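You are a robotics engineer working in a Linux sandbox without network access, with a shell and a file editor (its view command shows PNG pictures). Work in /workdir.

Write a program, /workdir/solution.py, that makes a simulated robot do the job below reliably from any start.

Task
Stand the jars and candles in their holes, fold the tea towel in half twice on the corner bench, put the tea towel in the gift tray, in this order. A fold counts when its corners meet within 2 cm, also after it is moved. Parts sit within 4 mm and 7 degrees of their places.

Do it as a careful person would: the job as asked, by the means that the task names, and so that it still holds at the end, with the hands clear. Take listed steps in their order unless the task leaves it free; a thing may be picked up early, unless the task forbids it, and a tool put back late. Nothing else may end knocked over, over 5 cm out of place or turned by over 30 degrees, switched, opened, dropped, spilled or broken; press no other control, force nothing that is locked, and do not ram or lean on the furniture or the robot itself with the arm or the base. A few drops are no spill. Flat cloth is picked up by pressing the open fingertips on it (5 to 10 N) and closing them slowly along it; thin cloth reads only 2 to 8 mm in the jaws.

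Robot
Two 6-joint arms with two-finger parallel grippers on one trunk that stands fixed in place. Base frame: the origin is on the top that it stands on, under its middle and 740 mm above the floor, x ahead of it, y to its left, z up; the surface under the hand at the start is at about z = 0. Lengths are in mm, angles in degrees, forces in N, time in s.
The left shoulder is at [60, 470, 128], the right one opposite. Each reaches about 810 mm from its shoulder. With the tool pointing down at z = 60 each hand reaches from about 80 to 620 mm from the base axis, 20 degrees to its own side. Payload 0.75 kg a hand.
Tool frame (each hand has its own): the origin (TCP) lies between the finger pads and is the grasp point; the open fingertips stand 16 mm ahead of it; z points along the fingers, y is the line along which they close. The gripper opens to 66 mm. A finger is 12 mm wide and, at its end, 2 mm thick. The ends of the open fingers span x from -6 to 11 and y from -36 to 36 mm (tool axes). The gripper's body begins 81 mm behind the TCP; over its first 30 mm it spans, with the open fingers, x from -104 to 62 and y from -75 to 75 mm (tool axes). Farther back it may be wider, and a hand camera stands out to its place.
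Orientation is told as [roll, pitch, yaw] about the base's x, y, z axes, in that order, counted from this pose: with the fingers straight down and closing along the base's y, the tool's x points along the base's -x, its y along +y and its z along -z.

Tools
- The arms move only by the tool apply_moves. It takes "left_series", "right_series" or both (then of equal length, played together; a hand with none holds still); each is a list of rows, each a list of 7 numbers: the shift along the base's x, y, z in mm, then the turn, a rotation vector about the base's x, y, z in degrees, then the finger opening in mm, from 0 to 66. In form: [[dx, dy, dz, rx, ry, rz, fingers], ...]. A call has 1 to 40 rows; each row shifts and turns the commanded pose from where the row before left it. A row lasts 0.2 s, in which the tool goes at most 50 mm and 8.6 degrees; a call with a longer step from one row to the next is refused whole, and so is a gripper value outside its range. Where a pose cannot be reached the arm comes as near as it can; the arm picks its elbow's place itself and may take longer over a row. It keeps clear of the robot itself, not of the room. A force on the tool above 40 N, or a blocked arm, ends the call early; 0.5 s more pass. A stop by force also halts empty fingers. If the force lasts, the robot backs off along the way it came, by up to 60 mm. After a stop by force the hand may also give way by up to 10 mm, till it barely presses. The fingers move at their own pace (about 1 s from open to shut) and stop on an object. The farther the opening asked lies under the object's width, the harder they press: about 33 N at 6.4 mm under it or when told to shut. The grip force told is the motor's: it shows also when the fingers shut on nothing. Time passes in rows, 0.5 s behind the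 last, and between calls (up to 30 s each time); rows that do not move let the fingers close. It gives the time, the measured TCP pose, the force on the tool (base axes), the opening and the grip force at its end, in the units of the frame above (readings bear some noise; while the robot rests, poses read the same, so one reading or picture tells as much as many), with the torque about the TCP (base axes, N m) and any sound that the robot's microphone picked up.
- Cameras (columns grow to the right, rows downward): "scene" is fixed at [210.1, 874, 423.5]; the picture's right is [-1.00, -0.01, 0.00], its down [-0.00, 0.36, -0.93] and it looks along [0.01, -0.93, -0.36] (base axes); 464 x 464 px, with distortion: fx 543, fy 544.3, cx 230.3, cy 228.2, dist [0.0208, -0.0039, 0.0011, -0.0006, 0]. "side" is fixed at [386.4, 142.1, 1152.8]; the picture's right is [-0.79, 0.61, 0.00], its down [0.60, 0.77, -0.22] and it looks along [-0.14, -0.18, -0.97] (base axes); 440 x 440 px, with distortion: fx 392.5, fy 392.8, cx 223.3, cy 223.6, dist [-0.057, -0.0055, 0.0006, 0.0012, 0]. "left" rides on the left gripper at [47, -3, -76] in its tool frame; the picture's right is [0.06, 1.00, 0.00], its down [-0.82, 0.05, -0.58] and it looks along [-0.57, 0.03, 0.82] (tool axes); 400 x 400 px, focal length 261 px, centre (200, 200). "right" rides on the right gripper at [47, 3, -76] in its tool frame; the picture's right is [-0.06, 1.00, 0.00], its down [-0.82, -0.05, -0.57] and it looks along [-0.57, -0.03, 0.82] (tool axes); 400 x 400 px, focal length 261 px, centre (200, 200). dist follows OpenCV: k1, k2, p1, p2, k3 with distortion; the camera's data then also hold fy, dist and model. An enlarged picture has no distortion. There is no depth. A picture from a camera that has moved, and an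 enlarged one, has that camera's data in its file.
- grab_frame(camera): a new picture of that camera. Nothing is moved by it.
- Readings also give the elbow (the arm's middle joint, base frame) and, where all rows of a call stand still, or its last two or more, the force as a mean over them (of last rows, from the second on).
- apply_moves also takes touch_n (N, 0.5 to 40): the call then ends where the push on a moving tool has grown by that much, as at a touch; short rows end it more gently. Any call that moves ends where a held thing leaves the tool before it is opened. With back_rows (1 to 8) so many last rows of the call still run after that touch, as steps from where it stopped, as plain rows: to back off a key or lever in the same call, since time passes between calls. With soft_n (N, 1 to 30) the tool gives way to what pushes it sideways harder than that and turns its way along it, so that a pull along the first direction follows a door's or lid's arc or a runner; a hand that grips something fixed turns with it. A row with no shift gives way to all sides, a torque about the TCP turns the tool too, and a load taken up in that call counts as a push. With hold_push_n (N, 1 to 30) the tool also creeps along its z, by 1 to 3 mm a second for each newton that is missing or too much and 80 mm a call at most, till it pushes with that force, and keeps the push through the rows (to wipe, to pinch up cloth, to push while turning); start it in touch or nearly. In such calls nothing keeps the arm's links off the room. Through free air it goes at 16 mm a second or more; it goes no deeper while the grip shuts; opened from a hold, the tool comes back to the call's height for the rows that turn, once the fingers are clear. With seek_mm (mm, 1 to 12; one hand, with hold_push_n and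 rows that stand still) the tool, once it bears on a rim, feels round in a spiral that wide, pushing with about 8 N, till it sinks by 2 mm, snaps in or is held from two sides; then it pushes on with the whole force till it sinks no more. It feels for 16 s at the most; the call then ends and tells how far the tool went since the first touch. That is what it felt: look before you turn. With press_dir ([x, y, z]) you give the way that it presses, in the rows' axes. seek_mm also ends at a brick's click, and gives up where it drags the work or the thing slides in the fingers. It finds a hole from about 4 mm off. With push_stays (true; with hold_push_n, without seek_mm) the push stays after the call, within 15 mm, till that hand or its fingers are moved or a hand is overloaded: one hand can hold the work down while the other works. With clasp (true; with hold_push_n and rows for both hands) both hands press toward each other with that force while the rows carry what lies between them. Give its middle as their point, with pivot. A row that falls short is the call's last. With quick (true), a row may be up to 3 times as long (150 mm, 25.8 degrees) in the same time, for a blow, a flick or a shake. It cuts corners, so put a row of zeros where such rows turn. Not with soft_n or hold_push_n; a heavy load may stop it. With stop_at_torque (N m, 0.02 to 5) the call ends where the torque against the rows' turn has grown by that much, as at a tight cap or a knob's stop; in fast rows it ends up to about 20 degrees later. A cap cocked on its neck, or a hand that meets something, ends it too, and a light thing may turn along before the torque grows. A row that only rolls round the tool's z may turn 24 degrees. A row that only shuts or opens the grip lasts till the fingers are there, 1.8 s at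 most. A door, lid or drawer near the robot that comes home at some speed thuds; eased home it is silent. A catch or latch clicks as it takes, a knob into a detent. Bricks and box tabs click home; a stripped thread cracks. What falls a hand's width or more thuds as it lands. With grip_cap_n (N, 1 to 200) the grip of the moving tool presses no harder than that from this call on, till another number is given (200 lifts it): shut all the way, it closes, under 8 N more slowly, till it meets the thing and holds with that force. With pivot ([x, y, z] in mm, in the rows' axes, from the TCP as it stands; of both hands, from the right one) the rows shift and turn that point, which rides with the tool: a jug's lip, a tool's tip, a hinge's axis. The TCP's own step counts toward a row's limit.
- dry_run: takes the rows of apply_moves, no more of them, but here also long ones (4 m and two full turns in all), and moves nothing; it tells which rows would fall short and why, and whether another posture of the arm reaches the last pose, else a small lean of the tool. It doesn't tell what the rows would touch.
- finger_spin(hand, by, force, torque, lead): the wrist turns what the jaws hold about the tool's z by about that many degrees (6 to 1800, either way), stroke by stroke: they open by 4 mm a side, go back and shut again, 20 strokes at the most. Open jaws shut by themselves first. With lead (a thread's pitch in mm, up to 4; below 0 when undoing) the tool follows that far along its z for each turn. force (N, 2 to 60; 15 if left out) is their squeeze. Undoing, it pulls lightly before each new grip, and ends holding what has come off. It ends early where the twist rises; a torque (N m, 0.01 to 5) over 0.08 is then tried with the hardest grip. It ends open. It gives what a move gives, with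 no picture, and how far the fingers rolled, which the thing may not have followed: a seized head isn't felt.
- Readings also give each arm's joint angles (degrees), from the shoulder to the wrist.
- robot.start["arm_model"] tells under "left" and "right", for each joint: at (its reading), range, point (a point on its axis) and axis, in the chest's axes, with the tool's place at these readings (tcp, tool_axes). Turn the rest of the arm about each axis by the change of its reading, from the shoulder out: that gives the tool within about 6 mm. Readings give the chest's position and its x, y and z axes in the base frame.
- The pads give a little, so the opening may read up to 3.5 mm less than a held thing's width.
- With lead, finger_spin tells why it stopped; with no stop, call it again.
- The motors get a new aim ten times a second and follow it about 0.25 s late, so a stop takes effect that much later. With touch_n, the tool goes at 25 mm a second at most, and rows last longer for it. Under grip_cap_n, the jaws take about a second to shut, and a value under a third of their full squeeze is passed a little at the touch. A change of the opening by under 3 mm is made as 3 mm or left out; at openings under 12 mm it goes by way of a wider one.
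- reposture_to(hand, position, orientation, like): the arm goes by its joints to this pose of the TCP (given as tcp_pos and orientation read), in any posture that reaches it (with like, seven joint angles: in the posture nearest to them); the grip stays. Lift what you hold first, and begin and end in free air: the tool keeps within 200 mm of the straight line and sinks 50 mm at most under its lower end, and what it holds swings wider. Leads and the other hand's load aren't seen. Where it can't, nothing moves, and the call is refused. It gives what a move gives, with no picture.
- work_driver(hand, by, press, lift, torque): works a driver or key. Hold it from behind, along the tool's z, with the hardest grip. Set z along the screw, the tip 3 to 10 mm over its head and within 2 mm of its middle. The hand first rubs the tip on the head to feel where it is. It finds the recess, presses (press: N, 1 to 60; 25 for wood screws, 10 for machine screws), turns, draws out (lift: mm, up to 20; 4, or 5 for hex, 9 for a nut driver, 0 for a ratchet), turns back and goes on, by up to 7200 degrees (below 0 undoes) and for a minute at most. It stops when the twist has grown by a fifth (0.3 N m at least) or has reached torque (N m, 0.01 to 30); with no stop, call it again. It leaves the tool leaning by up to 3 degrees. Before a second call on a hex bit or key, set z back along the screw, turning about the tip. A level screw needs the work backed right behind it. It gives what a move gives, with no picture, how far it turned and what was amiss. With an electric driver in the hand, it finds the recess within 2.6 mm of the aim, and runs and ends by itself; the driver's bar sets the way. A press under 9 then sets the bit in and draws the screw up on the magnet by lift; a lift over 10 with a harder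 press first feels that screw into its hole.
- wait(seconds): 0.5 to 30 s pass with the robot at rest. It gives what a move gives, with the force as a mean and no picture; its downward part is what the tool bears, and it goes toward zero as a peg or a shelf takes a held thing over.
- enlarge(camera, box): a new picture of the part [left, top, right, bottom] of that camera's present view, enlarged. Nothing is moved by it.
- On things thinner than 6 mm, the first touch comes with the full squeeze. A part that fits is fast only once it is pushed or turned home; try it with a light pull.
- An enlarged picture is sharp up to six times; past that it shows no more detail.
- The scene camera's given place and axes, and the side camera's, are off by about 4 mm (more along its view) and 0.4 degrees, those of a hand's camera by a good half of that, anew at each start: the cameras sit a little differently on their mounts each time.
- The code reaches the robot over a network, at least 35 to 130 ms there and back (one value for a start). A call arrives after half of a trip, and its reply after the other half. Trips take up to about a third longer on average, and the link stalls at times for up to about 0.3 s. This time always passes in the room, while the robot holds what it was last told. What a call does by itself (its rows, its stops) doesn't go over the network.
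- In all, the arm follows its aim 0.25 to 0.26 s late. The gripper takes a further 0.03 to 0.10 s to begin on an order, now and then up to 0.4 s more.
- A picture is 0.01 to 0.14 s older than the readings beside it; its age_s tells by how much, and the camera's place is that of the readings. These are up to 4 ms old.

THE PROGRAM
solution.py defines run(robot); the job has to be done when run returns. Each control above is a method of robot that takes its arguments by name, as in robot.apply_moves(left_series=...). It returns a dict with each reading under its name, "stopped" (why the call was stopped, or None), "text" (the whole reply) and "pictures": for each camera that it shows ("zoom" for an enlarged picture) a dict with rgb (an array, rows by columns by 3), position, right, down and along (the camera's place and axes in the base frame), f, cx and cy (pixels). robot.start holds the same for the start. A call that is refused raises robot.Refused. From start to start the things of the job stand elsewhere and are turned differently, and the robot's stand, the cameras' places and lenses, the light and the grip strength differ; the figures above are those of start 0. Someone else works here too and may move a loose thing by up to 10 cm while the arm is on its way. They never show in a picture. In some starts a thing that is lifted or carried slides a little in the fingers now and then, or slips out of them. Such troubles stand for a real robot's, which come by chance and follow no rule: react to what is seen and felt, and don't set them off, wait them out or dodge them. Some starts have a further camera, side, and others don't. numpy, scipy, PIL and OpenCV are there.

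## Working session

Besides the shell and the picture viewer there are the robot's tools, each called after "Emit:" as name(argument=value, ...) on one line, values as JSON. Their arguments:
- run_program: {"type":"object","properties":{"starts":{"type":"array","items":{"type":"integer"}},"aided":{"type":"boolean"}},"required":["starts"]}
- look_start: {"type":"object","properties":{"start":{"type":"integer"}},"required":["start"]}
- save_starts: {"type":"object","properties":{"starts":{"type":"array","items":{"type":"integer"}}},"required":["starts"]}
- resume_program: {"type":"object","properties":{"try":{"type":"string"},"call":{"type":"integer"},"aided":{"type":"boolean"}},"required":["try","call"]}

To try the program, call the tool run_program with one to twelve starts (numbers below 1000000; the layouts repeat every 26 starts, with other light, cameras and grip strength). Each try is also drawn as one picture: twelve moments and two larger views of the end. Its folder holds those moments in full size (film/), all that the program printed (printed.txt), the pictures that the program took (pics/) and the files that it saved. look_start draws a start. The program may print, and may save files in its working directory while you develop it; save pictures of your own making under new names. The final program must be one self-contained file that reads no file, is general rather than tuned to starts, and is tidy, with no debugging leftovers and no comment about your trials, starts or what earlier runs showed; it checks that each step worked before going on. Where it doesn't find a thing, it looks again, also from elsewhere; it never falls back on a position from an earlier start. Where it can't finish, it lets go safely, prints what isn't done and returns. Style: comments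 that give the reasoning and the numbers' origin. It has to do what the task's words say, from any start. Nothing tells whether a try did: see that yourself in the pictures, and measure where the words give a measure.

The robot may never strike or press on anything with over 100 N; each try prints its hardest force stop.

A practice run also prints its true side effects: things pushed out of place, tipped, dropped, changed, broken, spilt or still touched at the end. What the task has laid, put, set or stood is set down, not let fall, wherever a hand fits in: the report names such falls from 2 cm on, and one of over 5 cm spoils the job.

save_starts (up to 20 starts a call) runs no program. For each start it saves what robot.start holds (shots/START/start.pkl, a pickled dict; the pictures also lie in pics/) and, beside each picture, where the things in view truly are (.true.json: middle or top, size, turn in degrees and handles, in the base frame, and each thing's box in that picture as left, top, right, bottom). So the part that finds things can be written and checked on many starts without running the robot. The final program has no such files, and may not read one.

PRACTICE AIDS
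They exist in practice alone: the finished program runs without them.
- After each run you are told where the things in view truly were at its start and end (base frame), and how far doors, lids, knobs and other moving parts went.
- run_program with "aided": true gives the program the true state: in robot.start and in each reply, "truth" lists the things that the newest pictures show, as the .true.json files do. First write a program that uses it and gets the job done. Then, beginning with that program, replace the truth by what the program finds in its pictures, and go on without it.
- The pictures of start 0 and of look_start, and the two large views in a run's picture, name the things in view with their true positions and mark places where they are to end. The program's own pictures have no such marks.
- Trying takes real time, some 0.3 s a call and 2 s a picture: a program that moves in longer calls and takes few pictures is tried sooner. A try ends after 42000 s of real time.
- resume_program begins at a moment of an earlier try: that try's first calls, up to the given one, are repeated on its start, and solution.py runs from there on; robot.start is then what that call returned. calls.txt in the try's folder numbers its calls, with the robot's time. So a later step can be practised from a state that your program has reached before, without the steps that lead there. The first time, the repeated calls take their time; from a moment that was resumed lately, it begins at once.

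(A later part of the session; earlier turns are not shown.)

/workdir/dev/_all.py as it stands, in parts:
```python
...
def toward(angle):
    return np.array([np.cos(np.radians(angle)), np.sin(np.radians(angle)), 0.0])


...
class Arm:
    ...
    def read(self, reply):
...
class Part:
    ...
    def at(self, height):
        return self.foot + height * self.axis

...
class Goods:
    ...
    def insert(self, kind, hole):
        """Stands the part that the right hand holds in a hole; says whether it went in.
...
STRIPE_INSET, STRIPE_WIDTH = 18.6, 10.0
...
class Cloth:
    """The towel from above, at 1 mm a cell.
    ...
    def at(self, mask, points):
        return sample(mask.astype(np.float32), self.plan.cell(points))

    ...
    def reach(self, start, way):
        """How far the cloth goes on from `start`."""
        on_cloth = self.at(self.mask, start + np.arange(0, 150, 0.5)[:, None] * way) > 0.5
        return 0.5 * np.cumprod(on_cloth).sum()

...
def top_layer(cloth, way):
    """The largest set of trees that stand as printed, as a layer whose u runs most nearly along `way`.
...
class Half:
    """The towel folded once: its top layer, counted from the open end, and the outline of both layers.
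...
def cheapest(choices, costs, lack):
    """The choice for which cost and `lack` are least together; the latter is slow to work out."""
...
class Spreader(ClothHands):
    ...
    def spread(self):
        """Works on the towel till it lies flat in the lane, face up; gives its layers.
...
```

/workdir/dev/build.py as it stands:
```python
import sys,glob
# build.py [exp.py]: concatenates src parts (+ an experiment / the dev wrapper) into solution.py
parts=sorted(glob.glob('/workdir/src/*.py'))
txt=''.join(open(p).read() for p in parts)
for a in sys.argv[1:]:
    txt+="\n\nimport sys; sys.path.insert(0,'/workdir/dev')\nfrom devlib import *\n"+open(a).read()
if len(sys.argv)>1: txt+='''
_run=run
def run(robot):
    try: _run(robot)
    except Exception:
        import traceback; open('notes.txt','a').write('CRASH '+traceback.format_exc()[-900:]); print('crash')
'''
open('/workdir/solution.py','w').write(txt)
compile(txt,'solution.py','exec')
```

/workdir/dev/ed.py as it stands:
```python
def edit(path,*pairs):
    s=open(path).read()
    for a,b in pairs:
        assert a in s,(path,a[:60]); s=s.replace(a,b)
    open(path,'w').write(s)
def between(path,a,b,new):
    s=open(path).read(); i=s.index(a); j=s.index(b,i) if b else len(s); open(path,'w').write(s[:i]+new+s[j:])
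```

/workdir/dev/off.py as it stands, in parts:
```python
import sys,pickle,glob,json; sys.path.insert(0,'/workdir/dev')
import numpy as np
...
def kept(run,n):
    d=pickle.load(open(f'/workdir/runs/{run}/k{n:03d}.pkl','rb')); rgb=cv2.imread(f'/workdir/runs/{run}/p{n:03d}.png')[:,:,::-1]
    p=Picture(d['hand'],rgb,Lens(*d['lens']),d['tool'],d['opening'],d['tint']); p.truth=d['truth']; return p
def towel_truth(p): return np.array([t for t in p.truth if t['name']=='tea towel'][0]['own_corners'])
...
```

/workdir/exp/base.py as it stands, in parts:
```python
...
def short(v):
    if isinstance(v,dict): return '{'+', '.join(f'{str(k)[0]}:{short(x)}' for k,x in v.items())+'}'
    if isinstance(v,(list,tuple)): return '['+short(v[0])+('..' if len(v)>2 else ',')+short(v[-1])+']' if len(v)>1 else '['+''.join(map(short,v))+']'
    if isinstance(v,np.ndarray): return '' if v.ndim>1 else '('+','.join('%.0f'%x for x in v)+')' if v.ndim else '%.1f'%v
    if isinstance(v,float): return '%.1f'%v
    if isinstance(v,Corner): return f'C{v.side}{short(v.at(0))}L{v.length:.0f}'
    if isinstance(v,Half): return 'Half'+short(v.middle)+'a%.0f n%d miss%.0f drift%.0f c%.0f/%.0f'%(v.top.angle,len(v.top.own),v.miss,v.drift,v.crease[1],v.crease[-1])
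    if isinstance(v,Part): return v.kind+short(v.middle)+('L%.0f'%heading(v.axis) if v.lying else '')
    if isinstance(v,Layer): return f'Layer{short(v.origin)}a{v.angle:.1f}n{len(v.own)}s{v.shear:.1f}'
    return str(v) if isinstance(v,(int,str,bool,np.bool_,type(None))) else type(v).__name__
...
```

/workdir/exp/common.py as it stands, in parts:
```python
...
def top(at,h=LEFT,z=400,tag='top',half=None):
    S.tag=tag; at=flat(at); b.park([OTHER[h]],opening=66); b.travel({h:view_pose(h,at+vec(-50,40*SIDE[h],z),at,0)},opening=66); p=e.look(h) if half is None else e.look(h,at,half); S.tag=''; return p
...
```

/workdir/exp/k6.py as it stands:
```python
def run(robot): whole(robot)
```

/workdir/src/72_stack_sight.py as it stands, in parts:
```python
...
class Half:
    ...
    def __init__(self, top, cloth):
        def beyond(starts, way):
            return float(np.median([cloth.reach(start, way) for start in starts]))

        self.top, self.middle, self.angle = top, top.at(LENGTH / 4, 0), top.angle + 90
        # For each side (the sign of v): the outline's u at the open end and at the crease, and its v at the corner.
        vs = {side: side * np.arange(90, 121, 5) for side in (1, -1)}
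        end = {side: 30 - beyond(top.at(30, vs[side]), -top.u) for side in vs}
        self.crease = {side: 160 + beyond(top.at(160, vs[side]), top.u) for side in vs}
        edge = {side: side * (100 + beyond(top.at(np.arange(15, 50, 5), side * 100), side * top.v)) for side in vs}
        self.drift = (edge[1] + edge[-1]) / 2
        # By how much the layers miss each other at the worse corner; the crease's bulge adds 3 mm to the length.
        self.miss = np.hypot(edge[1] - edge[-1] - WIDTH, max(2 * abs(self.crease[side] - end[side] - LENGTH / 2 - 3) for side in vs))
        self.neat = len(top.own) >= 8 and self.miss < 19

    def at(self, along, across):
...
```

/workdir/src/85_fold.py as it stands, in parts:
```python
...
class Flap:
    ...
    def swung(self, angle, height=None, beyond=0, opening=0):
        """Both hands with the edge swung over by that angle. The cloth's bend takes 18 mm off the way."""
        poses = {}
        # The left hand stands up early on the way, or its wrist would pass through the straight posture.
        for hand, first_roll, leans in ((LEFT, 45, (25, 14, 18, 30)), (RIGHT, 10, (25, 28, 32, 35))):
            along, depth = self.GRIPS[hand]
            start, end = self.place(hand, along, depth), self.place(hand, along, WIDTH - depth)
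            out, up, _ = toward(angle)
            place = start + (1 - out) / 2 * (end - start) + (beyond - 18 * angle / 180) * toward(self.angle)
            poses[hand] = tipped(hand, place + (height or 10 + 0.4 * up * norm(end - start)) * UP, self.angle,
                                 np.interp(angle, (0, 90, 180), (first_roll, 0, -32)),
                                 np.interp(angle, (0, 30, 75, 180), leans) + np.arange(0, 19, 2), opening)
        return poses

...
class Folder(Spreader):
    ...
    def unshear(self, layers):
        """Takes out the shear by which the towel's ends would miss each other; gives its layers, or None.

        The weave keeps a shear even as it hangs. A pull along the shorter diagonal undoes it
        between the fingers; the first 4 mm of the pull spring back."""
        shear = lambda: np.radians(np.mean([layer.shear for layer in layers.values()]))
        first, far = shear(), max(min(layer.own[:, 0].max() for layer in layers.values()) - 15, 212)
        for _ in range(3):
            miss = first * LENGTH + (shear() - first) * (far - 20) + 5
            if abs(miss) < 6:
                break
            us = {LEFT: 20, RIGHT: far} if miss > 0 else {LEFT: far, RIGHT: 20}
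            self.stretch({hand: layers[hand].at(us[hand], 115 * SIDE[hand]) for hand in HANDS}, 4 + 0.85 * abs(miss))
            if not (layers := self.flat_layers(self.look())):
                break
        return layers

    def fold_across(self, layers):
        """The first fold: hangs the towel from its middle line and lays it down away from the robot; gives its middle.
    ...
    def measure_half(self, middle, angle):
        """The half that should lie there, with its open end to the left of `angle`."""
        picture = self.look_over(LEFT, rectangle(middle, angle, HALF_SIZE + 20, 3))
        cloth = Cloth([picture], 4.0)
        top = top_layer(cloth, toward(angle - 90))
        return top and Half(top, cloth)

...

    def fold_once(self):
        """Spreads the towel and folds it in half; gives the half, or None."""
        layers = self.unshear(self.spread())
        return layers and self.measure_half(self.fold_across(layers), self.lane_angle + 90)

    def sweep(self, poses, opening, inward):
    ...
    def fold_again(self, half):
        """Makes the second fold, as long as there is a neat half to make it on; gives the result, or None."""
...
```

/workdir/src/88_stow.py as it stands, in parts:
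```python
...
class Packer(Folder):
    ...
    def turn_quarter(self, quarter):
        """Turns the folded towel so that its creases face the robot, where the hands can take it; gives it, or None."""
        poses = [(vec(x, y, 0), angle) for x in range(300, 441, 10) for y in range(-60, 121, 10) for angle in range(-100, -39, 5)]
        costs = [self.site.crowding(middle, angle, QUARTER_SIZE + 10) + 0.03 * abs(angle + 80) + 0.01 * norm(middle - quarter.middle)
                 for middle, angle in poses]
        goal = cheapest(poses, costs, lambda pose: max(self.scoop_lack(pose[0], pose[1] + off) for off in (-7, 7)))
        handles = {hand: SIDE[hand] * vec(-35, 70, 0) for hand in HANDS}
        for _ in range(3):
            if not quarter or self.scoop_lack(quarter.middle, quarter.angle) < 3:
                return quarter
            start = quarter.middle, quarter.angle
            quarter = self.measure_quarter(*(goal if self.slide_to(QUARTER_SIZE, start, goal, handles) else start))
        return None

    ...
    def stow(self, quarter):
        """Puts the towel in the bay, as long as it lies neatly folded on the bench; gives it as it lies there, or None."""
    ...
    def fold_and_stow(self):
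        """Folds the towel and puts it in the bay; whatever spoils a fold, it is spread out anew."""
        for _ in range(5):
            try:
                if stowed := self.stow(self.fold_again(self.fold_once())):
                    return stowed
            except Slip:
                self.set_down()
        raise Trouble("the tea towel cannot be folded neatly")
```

```bash
cd /workdir && python3 - <<'EOF'
import sys; sys.path.insert(0,'/workdir/dev')
from ed import *
edit('/workdir/src/88_stow.py',("0.03 * abs(angle + 80)","0.03 * abs(angle + 90)"),("pose[1] + off) for off in (-7, 7)))","pose[1] + off) for off in (0, 12)))"),
("        goal = cheapest(poses, costs, lambda pose: max(self.scoop_lack","        # The cloth lags behind the fingers' turn by some 10 degrees.\n        goal = cheapest(poses, costs, lambda pose: max(self.scoop_lack"))
EOF
cat > dev/t102.py <<'EOF'
# half: measured against true offsets of the lower layer
import sys,re; sys.path.insert(0,'/workdir/dev')
from off import *
rows=[]
for d in sorted(sum([glob.glob(f'/workdir/runs/{r}_start*') for r in sys.argv[1:]],[])):
    try: lines=open(d+'/notes.txt').read().split('\n')
    except: continue
    run=d.split('/')[-1]
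    for i,h in enumerate(lines):
        if ' HALF ' in h and 'Half' in h and 'gaps' in h:
            n=int(re.search(r'\[(\d+)\]',h).group(1)); a=float(re.search(r'\)a(-?\d+)',h).group(1)); p=kept(run,n)
            c=Cloth([p],4.0); top=top_layer(c,toward(a)); H=Half(top,c); C=towel_truth(p)
            U=np.array([top.u,top.v]); far=U@(C[0]-C[1]); near=U@(C[3]-C[2])
            hem={}
            for side in (1,-1):
                w=[]
                for u in range(22,62,5):
                    vs=np.arange(100,134,.5); red=c.at(c.red,top.at(u,side*vs))>.5
                    if red.any(): v0=vs[red.argmax()]; w.append(c.reach(top.at(u,side*v0),side*top.v)-STRIPE_INSET-5)
                hem[side]=np.median(w)
            vs={s:s*np.arange(90,121,5) for s in (1,-1)}
            end={s:30-np.median([c.reach(x,-top.u) for x in top.at(30,vs[s])]) for s in vs}
            print('%-12s %s true far(%3.0f,%3.0f) near(%3.0f,%3.0f) | hem %4.1f %4.1f drift %4.1f | end %4.1f %4.1f crease %4.1f %4.1f shear %.1f'%(run,'first' if 'fold_across' in lines[i-1] else '     ',*far,*near,hem[1],hem[-1],H.drift,end[1],end[-1],H.crease[1]-198,H.crease[-1]-198,top.shear))
EOF
python3 dev/t102.py 114 116 128
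```

```text
114_start10  first true far( -3, -6) near( -4, -8) | hem  3.6  0.4 drift  2.8 | end  0.0 -0.5 crease -2.0 -1.5 shear 0.2
114_start10        true far( -1, -6) near( -5, -7) | hem  4.4  0.1 drift  5.5 | end -2.5 -9.0 crease  1.5 -3.0 shear 4.8
114_start10        true far( -2, -5) near( -4, -8) | hem  3.4  0.4 drift  4.0 | end -2.0 -3.5 crease  1.5 -1.5 shear 4.6
114_start11  first true far(-23,-16) near( -4, -5) | hem  0.9  1.4 drift  1.5 | end -0.5  0.0 crease -3.0 -1.0 shear 0.7
114_start11        true far(-18,-12) near( -3, -5) | hem  1.4  0.4 drift  2.8 | end -1.5 -2.5 crease  0.5  0.5 shear 3.7
114_start13  first true far(  1, -3) near( 18,-26) | hem  2.4  0.6 drift  2.8 | end -1.5 -0.5 crease -1.5 -2.0 shear 0.6
114_start13        true far(  1,  0) near( 17,-26) | hem  2.1 -0.6 drift  4.8 | end -0.5 -6.5 crease  1.5 -2.5 shear 4.6
114_start13        true far(  1, -3) near( 17,-26) | hem  2.4  0.4 drift  3.5 | end -1.0 -2.0 crease  1.0 -2.0 shear 4.8
114_start3   first true far( -2,  0) near( 13,-16) | hem  0.9 -8.1 drift  3.8 | end -1.0 -0.5 crease -1.5 -1.5 shear -0.4
114_start3         true far(  1, -2) near( 13,-16) | hem  1.4  0.6 drift  1.8 | end -3.0 -2.5 crease -1.5 -3.5 shear 2.3
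114_start4   first true far( -3, -1) near( -5, -7) | hem  0.9  1.4 drift  1.0 | end  0.5 -0.5 crease -1.0 -0.5 shear 0.7
114_start4         true far(  2, -5) near( -4, -7) | hem  1.9  0.9 drift  2.5 | end -0.5 -1.5 crease -1.0 -3.5 shear 2.9
114_start5   first true far(-17,-15) near( -2, -5) | hem  1.4  1.1 drift  0.5 | end  0.5  0.5 crease -1.0 -0.5 shear 0.5
114_start5         true far(-17,-15) near( -1, -4) | hem  1.9  0.4 drift  2.5 | end -1.0 -1.0 crease -3.0 -2.5 shear 2.8
114_start5         true far(-16,-13) near( -1, -5) | hem  1.9  1.1 drift  2.0 | end -1.5 -1.0 crease -3.0 -3.0 shear 2.7
114_start5         true far(-16,-14) near( -1, -4) | hem  2.4  0.9 drift  2.0 | end -2.0 -1.5 crease -3.5 -4.0 shear 2.9
114_start7   first true far( -7, -3) near( -2, -6) | hem  2.4  1.4 drift  2.2 | end  0.0 -2.0 crease -2.5 -1.5 shear 0.8
114_start7         true far( -0, -8) near( -1, -6) | hem  3.6  0.4 drift  4.2 | end -2.5 -2.0 crease -4.5 -2.5 shear 4.1
114_start7         true far(  1, -7) near( -2, -6) | hem  3.4  0.4 drift  4.2 | end -2.0 -2.0 crease -3.5 -2.5 shear 4.0
114_start7         true far(  1, -8) near( -2, -6) | hem  3.9  0.4 drift  3.8 | end -1.0 -0.5 crease -3.0 -2.0 shear 3.2
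114_start7         true far(  0, -7) near( -2, -6) | hem  3.9  1.4 drift  3.2 | end -0.5  1.5 crease -3.0 -3.5 shear 2.9
114_start8   first true far( -2,  0) near( -3, -3) | hem  1.4  2.4 drift  0.8 | end  0.0 -1.0 crease -1.5 -2.0 shear 0.5
114_start8         true far( -0, -3) near( -4, -3) | hem  1.9  0.9 drift  2.5 | end -1.0 -0.5 crease -0.5 -1.5 shear 4.5
116_start12  first true far( -5,  4) near( -3,  1) | hem  0.4  1.4 drift -2.8 | end -0.5  0.0 crease -2.5 -1.5 shear 1.3
116_start12        true far( -4, 13) near( -6,  4) | hem  0.4  0.9 drift -5.2 | end -9.5 -1.5 crease -5.0 -2.0 shear -3.6
116_start13  first true far(  3,  3) near(  5,  3) | hem  1.6 -0.4 drift -1.2 | end  0.5 -1.0 crease  1.5 -1.0 shear -1.7
116_start13        true far(  1,  3) near(  6,  3) | hem  1.6  0.6 drift -2.5 | end -1.0 -2.0 crease -1.5 -1.5 shear -4.0
116_start18  first true far(  2,  2) near( 16, 13) | hem  0.4  1.4 drift -2.0 | end  0.5  0.5 crease  0.5  0.0 shear -1.4
116_start18        true far( -1, -7) near( 15, 13) | hem  1.4  1.4 drift -3.8 | end -4.0 -1.5 crease -4.0 -3.0 shear -5.7
116_start19  first true far(  0,  4) near(  2,  7) | hem  1.4  1.4 drift -1.2 | end  0.5  0.0 crease -2.0 -3.5 shear 0.1
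116_start19        true far(  0, -1) near(  2,  5) | hem  1.4  0.9 drift -2.2 | end  0.0 -2.0 crease -1.5 -2.0 shear -4.5
116_start2   first true far(  0, -2) near(  2, -2) | hem  0.4  3.4 drift -3.0 | end  0.0  0.5 crease  0.5 -2.0 shear -1.5
116_start2         true far( -0, -2) near(  2, -1) | hem  0.9  2.4 drift -2.5 | end -2.5 -1.0 crease -2.0 -2.0 shear -4.6
116_start24  first true far(  3,  1) near(  1, -2) | hem  0.4  1.4 drift -2.0 | end  0.0 -0.5 crease  0.0 -2.5 shear -1.0
116_start24        true far(  2, -0) near(  1, -1) | hem  1.4  1.1 drift -6.8 | end -4.5 -2.5 crease -4.5 -3.5 shear -3.4
116_start24        true far(  1, -2) near(  1, -2) | hem  0.9  1.4 drift -4.8 | end -3.5 -1.5 crease -4.0 -3.5 shear -3.7
116_start5   first true far(  5,  6) near( 18, 20) | hem  3.4  1.4 drift -0.5 | end  0.0 -1.5 crease  1.0 -6.5 shear -2.1
116_start5         true far(  2,  3) near( 19, 19) | hem  0.6  0.9 drift -2.2 | end -3.0 -1.5 crease -3.5 -2.5 shear -3.9
116_start5         true far(  2,  2) near( 19, 20) | hem  1.4  0.4 drift -1.5 | end -3.0 -2.0 crease -3.0 -1.0 shear -4.0
116_start7   first true far(  0,  0) near(  5,  0) | hem -0.6  1.6 drift -2.8 | end  0.0 -1.0 crease -1.5 -2.5 shear -0.8
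116_start7         true far( -1, -3) near(  5,  1) | hem  0.4  1.4 drift -2.8 | end -1.5 -2.5 crease -2.0 -1.5 shear -4.9
116_start7         true far( -1, -2) near(  5,  1) | hem  1.4  2.4 drift -2.0 | end -2.0 -3.0 crease -2.0 -3.0 shear -4.6
116_start9   first true far(  3,  4) near(  1,  2) | hem  1.4  1.4 drift -1.8 | end -0.5 -1.0 crease -2.0 -1.0 shear -0.8
116_start9         true far(  2,  2) near(  1,  1) | hem  2.4  1.4 drift -2.5 | end -2.5 -2.5 crease -2.5 -0.5 shear -4.3
128_start10  first true far( -1,  7) near(  4,  9) | hem  3.4  0.4 drift  0.2 | end -0.5  0.0 crease -2.5  0.0 shear 0.7
128_start10        true far( -0,  6) near(  3,  7) | hem  1.9  0.9 drift -3.8 | end -4.0 -2.5 crease -3.0 -5.0 shear -2.5
128_start10        true far(  1,  5) near(  4,  7) | hem  1.4  0.6 drift -2.2 | end -2.0 -2.5 crease -2.5 -5.0 shear -2.6
128_start12  first true far(  7, -4) near(  2, -5) | hem -0.1  5.6 drift -4.2 | end  0.5 -0.5 crease  1.0 -1.0 shear -2.6
128_start12        true far(  4, -7) near(  3, -2) | hem  1.4  2.1 drift -5.0 | end -5.0 -2.5 crease -3.5 -1.0 shear -5.6
128_start18  first true far( 16, 12) near( -2, 11) | hem  8.9  0.9 drift  2.2 | end  0.5  0.0 crease  1.0 -1.0 shear -1.3
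128_start18        true far( 14, 12) near( -1, 10) | hem  6.6  0.4 drift  0.2 | end -2.0 -1.0 crease  2.5 -0.5 shear -4.7
128_start18        true far( 15, 12) near( -0, 10) | hem  6.9  1.4 drift  0.2 | end -4.0 -1.0 crease  2.0 -3.0 shear -4.6
128_start18        true far( 12, 13) near(  1, 10) | hem  8.4  0.6 drift  2.0 | end -2.0 -1.5 crease  1.5 -3.0 shear -4.4
128_start18  first true far(  5,  3) near(  2,  2) | hem  2.9  0.4 drift -0.2 | end -1.0 -1.0 crease  1.0 -1.0 shear -0.9
128_start18        true far(  1, -1) near(  3,  3) | hem  2.4  1.4 drift -1.5 | end -2.0 -3.0 crease -2.5 -4.0 shear -4.3
128_start18        true far(  2, -0) near(  3,  3) | hem  1.6  1.4 drift -2.0 | end -2.5 -2.0 crease -2.5 -5.5 shear -4.2
128_start18        true far(  2,  0) near(  3,  3) | hem  2.4  1.4 drift -1.5 | end -1.5 -1.5 crease -1.5 -5.0 shear -4.1
128_start24  first true far(  7,  0) near(  3, -2) | hem  0.4  1.4 drift -1.8 | end -1.0 -2.0 crease  1.0 -1.5 shear -2.5
128_start24        true far(  4, -1) near(  4, -1) | hem  0.9  1.6 drift -3.5 | end -3.5 -1.5 crease -2.5 -0.5 shear -5.0
128_start24        true far(  4, -2) near(  4, -2) | hem  1.1  1.4 drift -2.0 | end -2.5 -1.0 crease -2.5 -2.5 shear -4.7
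128_start3   first true far(  2, -1) near(  3, -3) | hem  0.4  3.4 drift -2.8 | end  0.0 -1.0 crease  0.0 -1.0 shear -1.7
128_start3         true far( -1, -4) near(  3, -2) | hem  0.9  3.6 drift -4.2 | end -5.0 -3.0 crease -3.0 -1.5 shear -4.8
128_start3         true far( -0, -3) near(  3, -2) | hem  0.4  3.6 drift -3.8 | end -3.5 -2.0 crease -2.5 -3.0 shear -4.6
128_start5   first true far(  6,  6) near(  1,  4) | hem  3.9  0.9 drift  0.2 | end -0.5 -1.5 crease -2.5 -1.0 shear 1.3
128_start5         true far(  4,  3) near(  2,  6) | hem  2.1  0.9 drift -2.5 | end  0.5 -1.0 crease -2.0 -3.5 shear -3.6
128_start5         true far(  3,  4) near(  2,  6) | hem  1.9  0.4 drift -1.8 | end -1.5  1.5 crease -2.5 -6.0 shear -3.3
128_start5         true far(  3,  3) near(  1,  6) | hem  1.9  0.4 drift -1.5 | end -1.5  1.0 crease -2.5 -4.5 shear -3.2
```

```bash
cd /workdir && python3 dev/corn.py 116 2 7 9 13 19 24 12; python3 dev/corn.py 132;  python3 dev/corn.py 133
```

```text
2 half top-bottom: left [0. 2.] right [-2.  1.] w 263
  fold2  c3( -2, -5,z10) c0(  4, -1,z 1) c1(  4,  1,z 6) max 12 140x200
  bay    c3(  2,-11,z14) c0(  0, -4,z 7) c1(  1, -2,z11) max 11 141x202
7 half top-bottom: left [1. 2.] right [-5. -1.] w 265
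  fold2  c3( -5, -4,z 7) c0(  1,  0,z 1) c1( -0,  1,z 3) max 9 142x200
  turn   c3( -0, -9,z 7) c0(  0, -1,z 1) c1( -1,  1,z 3) max 11 141x206
  bay    c3(  7,-15,z10) c0( -2, -2,z 7) c1(  0, -2,z 9) max 17 142x205
9 half top-bottom: left [-2. -2.] right [-1. -1.] w 260
  fold2  c3( -4, -4,z 6) c0( 11, -1,z 1) c1( 13, -2,z 4) max 17 140x205
  turn   c3( -1, -3,z 6) c0( 11, -4,z 1) c1( 11, -4,z 5) max 13 138x208
  bay    c3(  8, -7,z11) c0(  4, -1,z 7) c1(  9, -4,z 9) max 10 141x206
12 half top-bottom: left [  4. -13.] right [ 6. -4.] w 246
  fold2  c3(  3,  6,z 9) c0( 15,  9,z 3) c1( 12,  6,z 1) max 21 139x203
  turn   c3(  1,  9,z 9) c0( 14,  9,z 3) c1( 12,  7,z 1) max 21 139x203
13 half top-bottom: left [-1. -3.] right [-6. -3.] w 268
  fold2  c3(  1,-16,z 6) c0(  4, -1,z 1) c1(  6, -4,z 4) max 16 140x201
  bay    c3(  4,-15,z12) c0(  0,  0,z 7) c1(  3, -5,z 9) max 16 140x204
19 half top-bottom: left [-0.  1.] right [-2. -5.] w 267
  fold2  c3(  3,-13,z 5) c0( -1,  5,z 1) c1( -1,  4,z 3) max 19 140x204
  turn   c3(  1,-13,z 6) c0( -1,  2,z 1) c1( -2,  3,z 3) max 16 136x203
  bay    c3(  4,-11,z11) c0( -3, -1,z 7) c1( -1, -3,z 8) max 12 140x205
24 half top-bottom: left [-1.  2.] right [-1.  2.] w 255
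  fold2  c3( -7, -4,z14) c0(  4, 14,z 1) c1(  6, 15,z 5) max 25 142x198
  turn   c3(  4,-12,z 5) c0(  5, -2,z 1) c1(  5,  1,z 3) max 14 141x204
  bay    c3( 10,-17,z11) c0(  6, -4,z 7) c1( 10, -6,z 9) max 20 145x200
  turn   c3(  1,-14,z 6) c0( 10, -6,z 1) c1( 10,-10,z 5) max 14 139x204
  bay    c3(  3,-17,z12) c0(  5, -8,z 7) c1(  5, -9,z10) max 17 145x200
18 half top-bottom: left [-13. -13.] right [ -0. -10.] w 263
  fold2  c3(  4,-21,z 9) c0( -4,  8,z 1) c1(  7, -3,z 4) max 31 146x206
  turn   c3( -0,-20,z 9) c0( -3,  8,z 1) c1(  7, -4,z 4) max 29 145x203
  bay    c3(  7,-21,z19) c0( -1,  5,z 7) c1(  4, -2,z10) max 30 145x206
```

```bash
cd /workdir && python3 - <<'EOF'
import sys; sys.path.insert(0,'/workdir/dev')
from ed import *
edit('/workdir/src/85_fold.py',("takes 18 mm off","takes 14 mm off"),("(beyond - 18 * angle / 180)","(beyond - 14 * angle / 180)"),
("""        between the fingers; the first 4 mm of the pull spring back.\"\"\"""","""        between the fingers; the first 4 mm of the pull spring back. The aim lies 8 mm to the side that
        makes up for the longer way which the outer layer has to go round the second fold.\"\"\""""),
("* (far - 20) + 5\n","* (far - 20) + 8\n"),
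('''    def fold_once(self):
        """Spreads the towel and folds it in half; gives the half, or None."""
        layers = self.unshear(self.spread())
        return layers and self.measure_half(self.fold_across(layers), self.lane_angle + 90)
''','''    def fold_once(self, strict):
        """Spreads the towel and folds it in half; gives the half, or None. If `strict`, it has to leave a margin."""
        layers = self.unshear(self.spread())
        half = layers and self.measure_half(self.fold_across(layers), self.lane_angle + 90)
        return None if half and strict and not half.true else half
'''))
edit('/workdir/src/88_stow.py',("""        for _ in range(5):
            try:
                if stowed := self.stow(self.fold_again(self.fold_once())):""","""        for attempt in range(5):
            try:
                if stowed := self.stow(self.fold_again(self.fold_once(strict=attempt < 2))):"""))
edit('/workdir/src/72_stack_sight.py',
("""        self.top, self.middle, self.angle""","""        def stripe(side):
            rays = top.at(np.arange(20, 60, 5)[:, None], side * np.arange(100, 134, 0.5))
            return [ray[(cloth.at(cloth.red, ray) > 0.5).argmax()] for ray in rays]

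        self.top, self.middle, self.angle"""),
("""        self.neat = len(top.own) >= 8 and self.miss < 19
""","""        self.neat = len(top.own) >= 8 and self.miss < 22
        # A lower layer that stands out shows as a wider hem. On the far side, the second fold adds to that.
        self.offset = beyond(stripe(1), top.v) - beyond(stripe(-1), -top.v)
        self.true = self.miss < 17 and -10 < self.offset < 5.5
"""))
edit('/workdir/exp/base.py',("miss%.0f drift%.0f c%.0f/%.0f'%(v.top.angle,len(v.top.own),v.miss,v.drift,","miss%.0f off%.1f c%.0f/%.0f'%(v.top.angle,len(v.top.own),v.miss,v.offset,"))
EOF
python3 dev/build.py exp/base.py exp/k6.py; python3 - <<'EOF'
import sys; sys.path.insert(0,'/workdir/dev')
from off import *
c=Cloth([kept('128_start18',35)],4.0); h=Half(top_layer(c,toward(0)),c); print(h.offset,h.miss,h.true)
EOF
```

```text
7.75 15.628499608087784 False
```

Emit:
run_program(starts=[52,53,56,58,60,66,67,69], aided=true)

```text
start 52: the program ran to its end; ended at 708 s after 426 calls; force stops 0; side effects: none; picture: runs/134_start52/film.png
truly, at the start (base frame, mm): gift tray middle [329.0, -428.0, 12.0], turned -6.0 degrees; jam jar middle [237.0, 359.0, 33.0], turned 2.0 degrees; jam jar middle [353.0, 343.0, 33.0], turned -19.0 degrees; jam jar middle [413.0, 343.0, 33.0], turned -90.0 degrees; beeswax candle middle [256.0, 276.0, 41.0], turned -90.0 degrees; beeswax candle middle [314.0, 279.0, 41.0], turned 149.0 degrees; beeswax candle middle [393.0, 272.0, 41.0], turned -135.0 degrees; tea towel middle [373.0, 5.0, 21.0], its own corners [[387.0, 121.0, 2.0], [318.0, -9.0, 1.0], [394.0, -110.0, 1.0], [404.0, 79.0, 1.0]], 24% lying open; corner bench top [300.0, -22.0, 0.0], turned -90.0 degrees; gift tray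 top [323.0, -484.0, 6.0], turned -6.0 degrees; plywood goods board middle [330.0, 312.0, 5.0], turned -90.0 degrees; green t-shirt middle [378.0, 510.0, 35.0], its own corners (two of the hem, then the upper outer ends) [[281.0, 489.0, 2.0], [371.0, 475.0, 1.0], [450.0, 439.0, 1.0], [344.0, 608.0, 1.0]], the middle of its top edge [476.0, 549.0, 8.0], 22% lying open
truly, at the end (base frame, mm): gift tray middle [331.0, -425.0, 12.0], turned -6.0 degrees; jam jar middle [419.0, -313.0, 33.0], turned 177.0 degrees; jam jar middle [270.0, -296.0, 33.0], turned -103.0 degrees; jam jar middle [344.0, -303.0, 33.0], turned -106.0 degrees; beeswax candle middle [264.0, -355.0, 41.0], turned -170.0 degrees; beeswax candle middle [338.0, -364.0, 41.0], turned 57.0 degrees; beeswax candle middle [412.0, -372.0, 41.0], turned 120.0 degrees; tea towel middle [319.0, -482.0, 12.0], its own corners [[237.0, -472.0, 7.0], [237.0, -406.0, 7.0], [234.0, -403.0, 9.0], [225.0, -418.0, 9.0]], 26% lying open; corner bench top [300.0, -22.0, 0.0], turned -90.0 degrees; gift tray top [324.0, -482.0, 6.0], turned -6.0 degrees; plywood goods board middle [328.0, 313.0, 5.0], turned -90.0 degrees; green t-shirt middle [378.0, 510.0, 35.0], its own corners (two of the hem, then the upper outer ends) [[281.0, 489.0, 2.0], [371.0, 475.0, 1.0], [450.0, 439.0, 1.0], [344.0, 608.0, 1.0]], the middle of its top edge [476.0, 549.0, 8.0], 22% lying open

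start 53: the program ran to its end; ended at 922 s after 513 calls; force stops 0; side effects: none; picture: runs/134_start53/film.png
truly, at the start (base frame, mm): gift tray middle [327.0, -310.0, 12.0], turned 66.0 degrees; jam jar middle [305.0, 277.0, 33.0], turned 35.0 degrees; jam jar middle [393.0, 274.0, 33.0], turned -91.0 degrees; jam jar middle [467.0, 272.0, 33.0], turned -91.0 degrees; beeswax candle middle [318.0, 208.0, 41.0], turned -91.0 degrees; beeswax candle middle [392.0, 206.0, 41.0], turned -91.0 degrees; beeswax candle middle [433.0, 204.0, 41.0], turned 0.0 degrees; tea towel middle [436.0, -23.0, 23.0], its own corners [[453.0, 91.0, 2.0], [379.0, -39.0, 2.0], [410.0, -142.0, 1.0], [511.0, 25.0, 1.0]], 23% lying open; corner bench top [350.0, -72.0, 0.0], turned -90.0 degrees; gift tray top [379.0, -333.0, 6.0], turned 66.0 degrees; plywood goods board middle [393.0, 242.0, 5.0], turned -91.0 degrees; green t-shirt middle [429.0, 460.0, 35.0], its own corners (two of the hem, then the upper outer ends) [[331.0, 438.0, 2.0], [421.0, 425.0, 1.0], [500.0, 389.0, 1.0], [394.0, 558.0, 1.0]], the middle of its top edge [526.0, 499.0, 8.0], 22% lying open
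truly, at the end (base frame, mm): gift tray middle [316.0, -320.0, 12.0], turned 64.0 degrees; jam jar middle [174.0, -335.0, 33.0], turned -57.0 degrees; jam jar middle [240.0, -199.0, 33.0], turned -165.0 degrees; jam jar middle [207.0, -267.0, 33.0], turned 173.0 degrees; beeswax candle middle [228.0, -361.0, 41.0], turned 166.0 degrees; beeswax candle middle [261.0, -293.0, 41.0], turned 126.0 degrees; beeswax candle middle [294.0, -225.0, 41.0], turned -116.0 degrees; tea towel middle [373.0, -337.0, 10.0], its own corners [[273.0, -383.0, 7.0], [272.0, -387.0, 9.0], [269.0, -384.0, 11.0], [276.0, -390.0, 11.0]], 27% lying open; corner bench top [350.0, -72.0, 0.0], turned -90.0 degrees; gift tray top [367.0, -345.0, 6.0], turned 64.0 degrees; green t-shirt middle [429.0, 460.0, 35.0], its own corners (two of the hem, then the upper outer ends) [[331.0, 438.0, 2.0], [421.0, 425.0, 1.0], [500.0, 389.0, 1.0], [394.0, 558.0, 1.0]], the middle of its top edge [526.0, 499.0, 8.0], 22% lying open; plywood goods board middle [393.0, 242.0, 5.0], turned -91.0 degrees

start 56: the program ran to its end; ended at 2221 s after 1125 calls; force stops 0; side effects: none; picture: runs/134_start56/film.png
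truly, at the start (base frame, mm): gift tray middle [346.0, -276.0, 12.0], turned -30.0 degrees; jam jar middle [306.0, 314.0, 33.0], turned -88.0 degrees; jam jar middle [380.0, 317.0, 33.0], turned -88.0 degrees; jam jar middle [470.0, 308.0, 33.0], turned 18.0 degrees; beeswax candle middle [325.0, 258.0, 41.0], turned -3.0 degrees; beeswax candle middle [382.0, 249.0, 41.0], turned -88.0 degrees; beeswax candle middle [386.0, 195.0, 35.0], turned 107.0 degrees; tea towel middle [403.0, -7.0, 23.0], its own corners [[418.0, 100.0, 2.0], [356.0, -30.0, 1.0], [433.0, -119.0, 1.0], [487.0, 58.0, 1.0]], 24% lying open; corner bench top [350.0, -72.0, 0.0], turned -90.0 degrees; gift tray top [317.0, -325.0, 6.0], turned -30.0 degrees; plywood goods board middle [381.0, 285.0, 5.0], turned -88.0 degrees
truly, at the end (base frame, mm): gift tray middle [407.0, -373.0, 12.0], turned -29.0 degrees; jam jar middle [466.0, -267.0, 33.0], turned 156.0 degrees; jam jar middle [532.0, -304.0, 33.0], turned 166.0 degrees; jam jar middle [401.0, -230.0, 33.0], turned -88.0 degrees; beeswax candle middle [372.0, -282.0, 41.0], turned -88.0 degrees; beeswax candle middle [437.0, -320.0, 41.0], turned -166.0 degrees; beeswax candle middle [502.0, -356.0, 41.0], turned 18.0 degrees; tea towel middle [324.0, 46.0, 13.0], its own corners [[420.0, 45.0, 1.0], [131.0, -51.0, 11.0], [294.0, -52.0, 7.0], [518.0, 117.0, 1.0]], 51% lying open; corner bench top [350.0, -72.0, 0.0], turned -90.0 degrees; gift tray top [379.0, -423.0, 6.0], turned -29.0 degrees; plywood goods board middle [381.0, 285.0, 5.0], turned -88.0 degrees; green t-shirt middle [429.0, 460.0, 35.0], its own corners (two of the hem, then the upper outer ends) [[331.0, 438.0, 2.0], [421.0, 425.0, 1.0], [500.0, 389.0, 1.0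], [394.0, 558.0, 1.0]], the middle of its top edge [526.0, 499.0, 8.0], 22% lying open
Stopped: the arms are in each other's way. Not done: fold the tea towel twice and put it in the tray; put the tray back and check it.

start 58: the program ran to its end; ended at 846 s after 464 calls; force stops 0; side effects: none; picture: runs/134_start58/film.png
truly, at the start (base frame, mm): gift tray middle [379.0, -396.0, 12.0], turned -59.0 degrees; jam jar middle [305.0, 254.0, 33.0], turned 93.0 degrees; jam jar middle [442.0, 213.0, 33.0], turned 79.0 degrees; jam jar middle [467.0, 306.0, 33.0], turned -73.0 degrees; beeswax candle middle [336.0, 207.0, 41.0], turned -10.0 degrees; beeswax candle middle [387.0, 246.0, 41.0], turned 18.0 degrees; beeswax candle middle [513.0, 203.0, 35.0], turned -1.0 degrees; tea towel middle [399.0, -33.0, 23.0], its own corners [[426.0, 79.0, 2.0], [349.0, -48.0, 1.0], [391.0, -160.0, 1.0], [483.0, 32.0, 1.0]], 22% lying open; corner bench top [350.0, -72.0, 0.0], turned -90.0 degrees; gift tray top [331.0, -425.0, 6.0], turned -59.0 degrees; plywood goods board middle [380.0, 262.0, 5.0], turned -90.0 degrees; green t-shirt middle [428.0, 460.0, 35.0], its own corners (two of the hem, then the upper outer ends) [[331.0, 439.0, 2.0], [421.0, 425.0, 1.0], [500.0, 389.0, 1.0], [394.0, 558.0, 1.0]], the middle of its top edge [526.0, 499.0, 8.0], 22% lying open
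truly, at the end (base frame, mm): gift tray middle [400.0, -379.0, 12.0], turned -58.0 degrees; jam jar middle [465.0, -252.0, 33.0], turned 9.0 degrees; jam jar middle [543.0, -380.0, 33.0], turned -66.0 degrees; jam jar middle [504.0, -316.0, 33.0], turned 132.0 degrees; beeswax candle middle [453.0, -347.0, 41.0], turned -136.0 degrees; beeswax candle middle [493.0, -411.0, 41.0], turned -97.0 degrees; beeswax candle middle [414.0, -283.0, 41.0], turned -97.0 degrees; tea towel middle [349.0, -415.0, 9.0], its own corners [[354.0, -526.0, 7.0], [353.0, -529.0, 10.0], [347.0, -529.0, 11.0], [356.0, -524.0, 12.0]], 27% lying open; corner bench top [350.0, -72.0, 0.0], turned -90.0 degrees; gift tray top [352.0, -409.0, 6.0], turned -58.0 degrees; plywood goods board middle [380.0, 262.0, 5.0], turned -90.0 degrees; green t-shirt middle [428.0, 460.0, 35.0], its own corners (two of the hem, then the upper outer ends) [[331.0, 439.0, 2.0], [421.0, 425.0, 1.0], [500.0, 389.0, 1.0], [394.0, 558.0, 1.0]], the middle of its top edge [526.0, 499.0, 8.0], 22% lying open

start 60: the program ran to its end; ended at 792 s after 470 calls; force stops 0; side effects: none; picture: runs/134_start60/film.png
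truly, at the start (base frame, mm): gift tray middle [347.0, -313.0, 12.0], turned -115.0 degrees; jam jar middle [333.0, 283.0, 33.0], turned 133.0 degrees; jam jar middle [399.0, 300.0, 33.0], turned 72.0 degrees; jam jar middle [453.0, 287.0, 33.0], turned -94.0 degrees; beeswax candle middle [323.0, 224.0, 41.0], turned 0.0 degrees; beeswax candle middle [390.0, 210.0, 41.0], turned -2.0 degrees; beeswax candle middle [473.0, 209.0, 41.0], turned 144.0 degrees; tea towel middle [447.0, -21.0, 21.0], its own corners [[468.0, 96.0, 1.0], [390.0, -26.0, 1.0], [424.0, -153.0, 1.0], [524.0, 47.0, 1.0]], 25% lying open; corner bench top [350.0, -72.0, 0.0], turned -90.0 degrees; gift tray top [295.0, -288.0, 6.0], turned -115.0 degrees; plywood goods board middle [378.0, 259.0, 5.0], turned -94.0 degrees; green t-shirt middle [429.0, 460.0, 35.0], its own corners (two of the hem, then the upper outer ends) [[331.0, 438.0, 2.0], [421.0, 425.0, 1.0], [500.0, 389.0, 1.0], [394.0, 558.0, 1.0]], the middle of its top edge [526.0, 499.0, 8.0], 22% lying open
truly, at the end (base frame, mm): gift tray middle [350.0, -318.0, 12.0], turned -115.0 degrees; jam jar middle [429.0, -437.0, 33.0], turned 58.0 degrees; jam jar middle [461.0, -370.0, 33.0], turned -55.0 degrees; jam jar middle [493.0, -302.0, 33.0], turned 129.0 degrees; beeswax candle middle [375.0, -412.0, 41.0], turned -112.0 degrees; beeswax candle middle [439.0, -277.0, 41.0], turned -98.0 degrees; beeswax candle middle [407.0, -345.0, 41.0], turned 28.0 degrees; tea towel middle [287.0, -289.0, 10.0], its own corners [[190.0, -341.0, 7.0], [189.0, -344.0, 10.0], [188.0, -342.0, 11.0], [193.0, -350.0, 11.0]], 27% lying open; corner bench top [350.0, -72.0, 0.0], turned -90.0 degrees; gift tray top [299.0, -294.0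, 6.0], turned -115.0 degrees; plywood goods board middle [378.0, 259.0, 5.0], turned -94.0 degrees; green t-shirt middle [429.0, 460.0, 35.0], its own corners (two of the hem, then the upper outer ends) [[331.0, 438.0, 2.0], [421.0, 425.0, 1.0], [500.0, 389.0, 1.0], [394.0, 558.0, 1.0]], the middle of its top edge [526.0, 499.0, 8.0], 22% lying open

start 66: the program ran to its end; ended at 796 s after 484 calls; force stops 0; side effects: none; picture: runs/134_start66/film.png
truly, at the start (base frame, mm): gift tray middle [398.0, -185.0, 12.0], turned -91.0 degrees; jam jar middle [245.0, 411.0, 33.0], turned 108.0 degrees; jam jar middle [330.0, 394.0, 33.0], turned -90.0 degrees; jam jar middle [422.0, 404.0, 33.0], turned 89.0 degrees; beeswax candle middle [254.0, 342.0, 41.0], turned 132.0 degrees; beeswax candle middle [308.0, 346.0, 41.0], turned 11.0 degrees; beeswax candle middle [404.0, 326.0, 41.0], turned -90.0 degrees; tea towel middle [357.0, 10.0, 26.0], its own corners [[371.0, 125.0, 2.0], [305.0, -1.0, 1.0], [381.0, -108.0, 7.0], [449.0, 67.0, 6.0]], 21% lying open; corner bench top [300.0, 28.0, 0.0], turned -90.0 degrees; gift tray top [341.0, -183.0, 6.0], turned -91.0 degrees; plywood goods board middle [330.0, 362.0, 5.0], turned -90.0 degrees; green t-shirt middle [378.0, 560.0, 35.0], its own corners (two of the hem, then the upper outer ends) [[281.0, 539.0, 2.0], [371.0, 525.0, 1.0], [450.0, 489.0, 1.0], [344.0, 658.0, 1.0]], the middle of its top edge [476.0, 599.0, 8.0], 22% lying open
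truly, at the end (base frame, mm): gift tray middle [391.0, -182.0, 12.0], turned -96.0 degrees; jam jar middle [504.0, -270.0, 33.0], turned 3.0 degrees; jam jar middle [513.0, -195.0, 33.0], turned 102.0 degrees; jam jar middle [521.0, -121.0, 33.0], turned -39.0 degrees; beeswax candle middle [453.0, -189.0, 41.0], turned 19.0 degrees; beeswax candle middle [445.0, -264.0, 41.0], turned -111.0 degrees; beeswax candle middle [461.0, -114.0, 41.0], turned 155.0 degrees; tea towel middle [331.0, -178.0, 10.0], its own corners [[264.0, -268.0, 7.0], [263.0, -270.0, 10.0], [257.0, -264.0, 11.0], [268.0, -267.0, 12.0]], 27% lying open; corner bench top [300.0, 28.0, 0.0], turned -90.0 degrees; gift tray top [335.0, -176.0, 6.0], turned -96.0 degrees; plywood goods board middle [330.0, 363.0, 5.0], turned -91.0 degrees; green t-shirt middle [378.0, 560.0, 35.0], its own corners (two of the hem, then the upper outer ends) [[281.0, 539.0, 2.0], [371.0, 525.0, 1.0], [450.0, 489.0, 1.0], [344.0, 658.0, 1.0]], the middle of its top edge [476.0, 599.0, 8.0], 22% lying open

start 67: the program ran to its end; ended at 2988 s after 1370 calls; force stops 1, the hardest at 43 N; side effects: none; picture: runs/134_start67/film.png
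truly, at the start (base frame, mm): gift tray middle [385.0, -463.0, 12.0], turned -112.0 degrees; jam jar middle [306.0, 294.0, 33.0], turned -90.0 degrees; jam jar middle [388.0, 305.0, 33.0], turned 83.0 degrees; jam jar middle [420.0, 224.0, 33.0], turned 87.0 degrees; beeswax candle middle [482.0, 265.0, 41.0], turned -106.0 degrees; beeswax candle middle [368.0, 247.0, 41.0], turned 40.0 degrees; beeswax candle middle [466.0, 350.0, 35.0], turned -143.0 degrees; tea towel middle [417.0, -98.0, 22.0], its own corners [[440.0, 14.0, 2.0], [373.0, -111.0, 1.0], [432.0, -214.0, 1.0], [514.0, -32.0, 1.0]], 22% lying open; corner bench top [350.0, -72.0, 0.0], turned -90.0 degrees; gift tray top [332.0, -441.0, 6.0], turned -112.0 degrees; plywood goods board middle [380.0, 262.0, 5.0], turned -90.0 degrees
truly, at the end (base frame, mm): gift tray middle [389.0, -462.0, 12.0], turned -111.0 degrees; jam jar middle [530.0, -437.0, 33.0], turned 156.0 degrees; jam jar middle [476.0, -577.0, 33.0], turned 28.0 degrees; jam jar middle [503.0, -507.0, 33.0], turned -88.0 degrees; beeswax candle middle [448.0, -485.0, 41.0], turned 120.0 degrees; beeswax candle middle [420.0, -555.0, 41.0], turned -86.0 degrees; beeswax candle middle [474.0, -415.0, 41.0], turned 90.0 degrees; tea towel middle [362.0, 35.0, 12.0], its own corners [[266.0, 28.0, 1.0], [342.0, 20.0, 1.0], [497.0, 24.0, 4.0], [355.0, -39.0, 1.0]], 32% lying open; corner bench top [350.0, -72.0, 0.0], turned -90.0 degrees; gift tray top [336.0, -442.0, 6.0], turned -111.0 degrees; plywood goods board middle [380.0, 262.0, 5.0], turned -90.0 degrees; green t-shirt middle [429.0, 460.0, 35.0], its own corners (two of the hem, then the upper outer ends) [[331.0, 438.0, 2.0], [421.0, 425.0, 1.0], [500.0, 389.0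, 1.0], [394.0, 558.0, 1.0]], the middle of its top edge [526.0, 499.0, 8.0], 22% lying open
Stopped: the tea towel cannot be spread out. Not done: fold the tea towel twice and put it in the tray; put the tray back and check it.

start 69: the program ran to its end; ended at 1487 s after 771 calls; force stops 0; side effects: none; picture: runs/134_start69/film.png
truly, at the start (base frame, mm): gift tray middle [362.0, -348.0, 12.0], turned -8.0 degrees; jam jar middle [308.0, 301.0, 33.0], turned -92.0 degrees; jam jar middle [382.0, 298.0, 33.0], turned -92.0 degrees; jam jar middle [456.0, 296.0, 33.0], turned -92.0 degrees; beeswax candle middle [305.0, 233.0, 41.0], turned -92.0 degrees; beeswax candle middle [407.0, 242.0, 41.0], turned -120.0 degrees; beeswax candle middle [475.0, 240.0, 41.0], turned -57.0 degrees; tea towel middle [435.0, -110.0, 24.0], its own corners [[457.0, -2.0, 1.0], [385.0, -119.0, 1.0], [444.0, -226.0, 25.0], [543.0, -23.0, 4.0]], 23% lying open; corner bench top [350.0, -72.0, 0.0], turned -90.0 degrees; gift tray top [355.0, -405.0, 6.0], turned -8.0 degrees; plywood goods board middle [381.0, 267.0, 5.0], turned -92.0 degrees; green t-shirt middle [428.0, 460.0, 35.0], its own corners (two of the hem, then the upper outer ends) [[331.0, 439.0, 2.0], [421.0, 425.0, 1.0], [500.0, 389.0, 1.0], [394.0, 558.0, 1.0]], the middle of its top edge [526.0, 499.0, 8.0], 22% lying open
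truly, at the end (base frame, mm): gift tray middle [362.0, -350.0, 12.0], turned -8.0 degrees; jam jar middle [452.0, -240.0, 33.0], turned 87.0 degrees; jam jar middle [304.0, -219.0, 33.0], turned -178.0 degrees; jam jar middle [379.0, -229.0, 33.0], turned 162.0 degrees; beeswax candle middle [445.0, -299.0, 41.0], turned -178.0 degrees; beeswax candle middle [296.0, -279.0, 41.0], turned 163.0 degrees; beeswax candle middle [369.0, -289.0, 41.0], turned -133.0 degrees; tea towel middle [352.0, -404.0, 10.0], its own corners [[271.0, -326.0, 17.0], [262.0, -345.0, 31.0], [269.0, -329.0, 7.0], [269.0, -324.0, 8.0]], 27% lying open; corner bench top [350.0, -72.0, 0.0], turned -90.0 degrees; gift tray top [354.0, -406.0, 6.0], turned -8.0 degrees; plywood goods board middle [381.0, 267.0, 5.0], turned -92.0 degrees; green t-shirt middle [428.0, 460.0, 35.0], its own corners (two of the hem, then the upper outer ends) [[331.0, 439.0, 2.0], [421.0, 425.0, 1.0], [500.0, 389.0, 1.0], [394.0, 558.0, 1.0]], the middle of its top edge [526.0, 499.0, 8.0], 22% lying open
```

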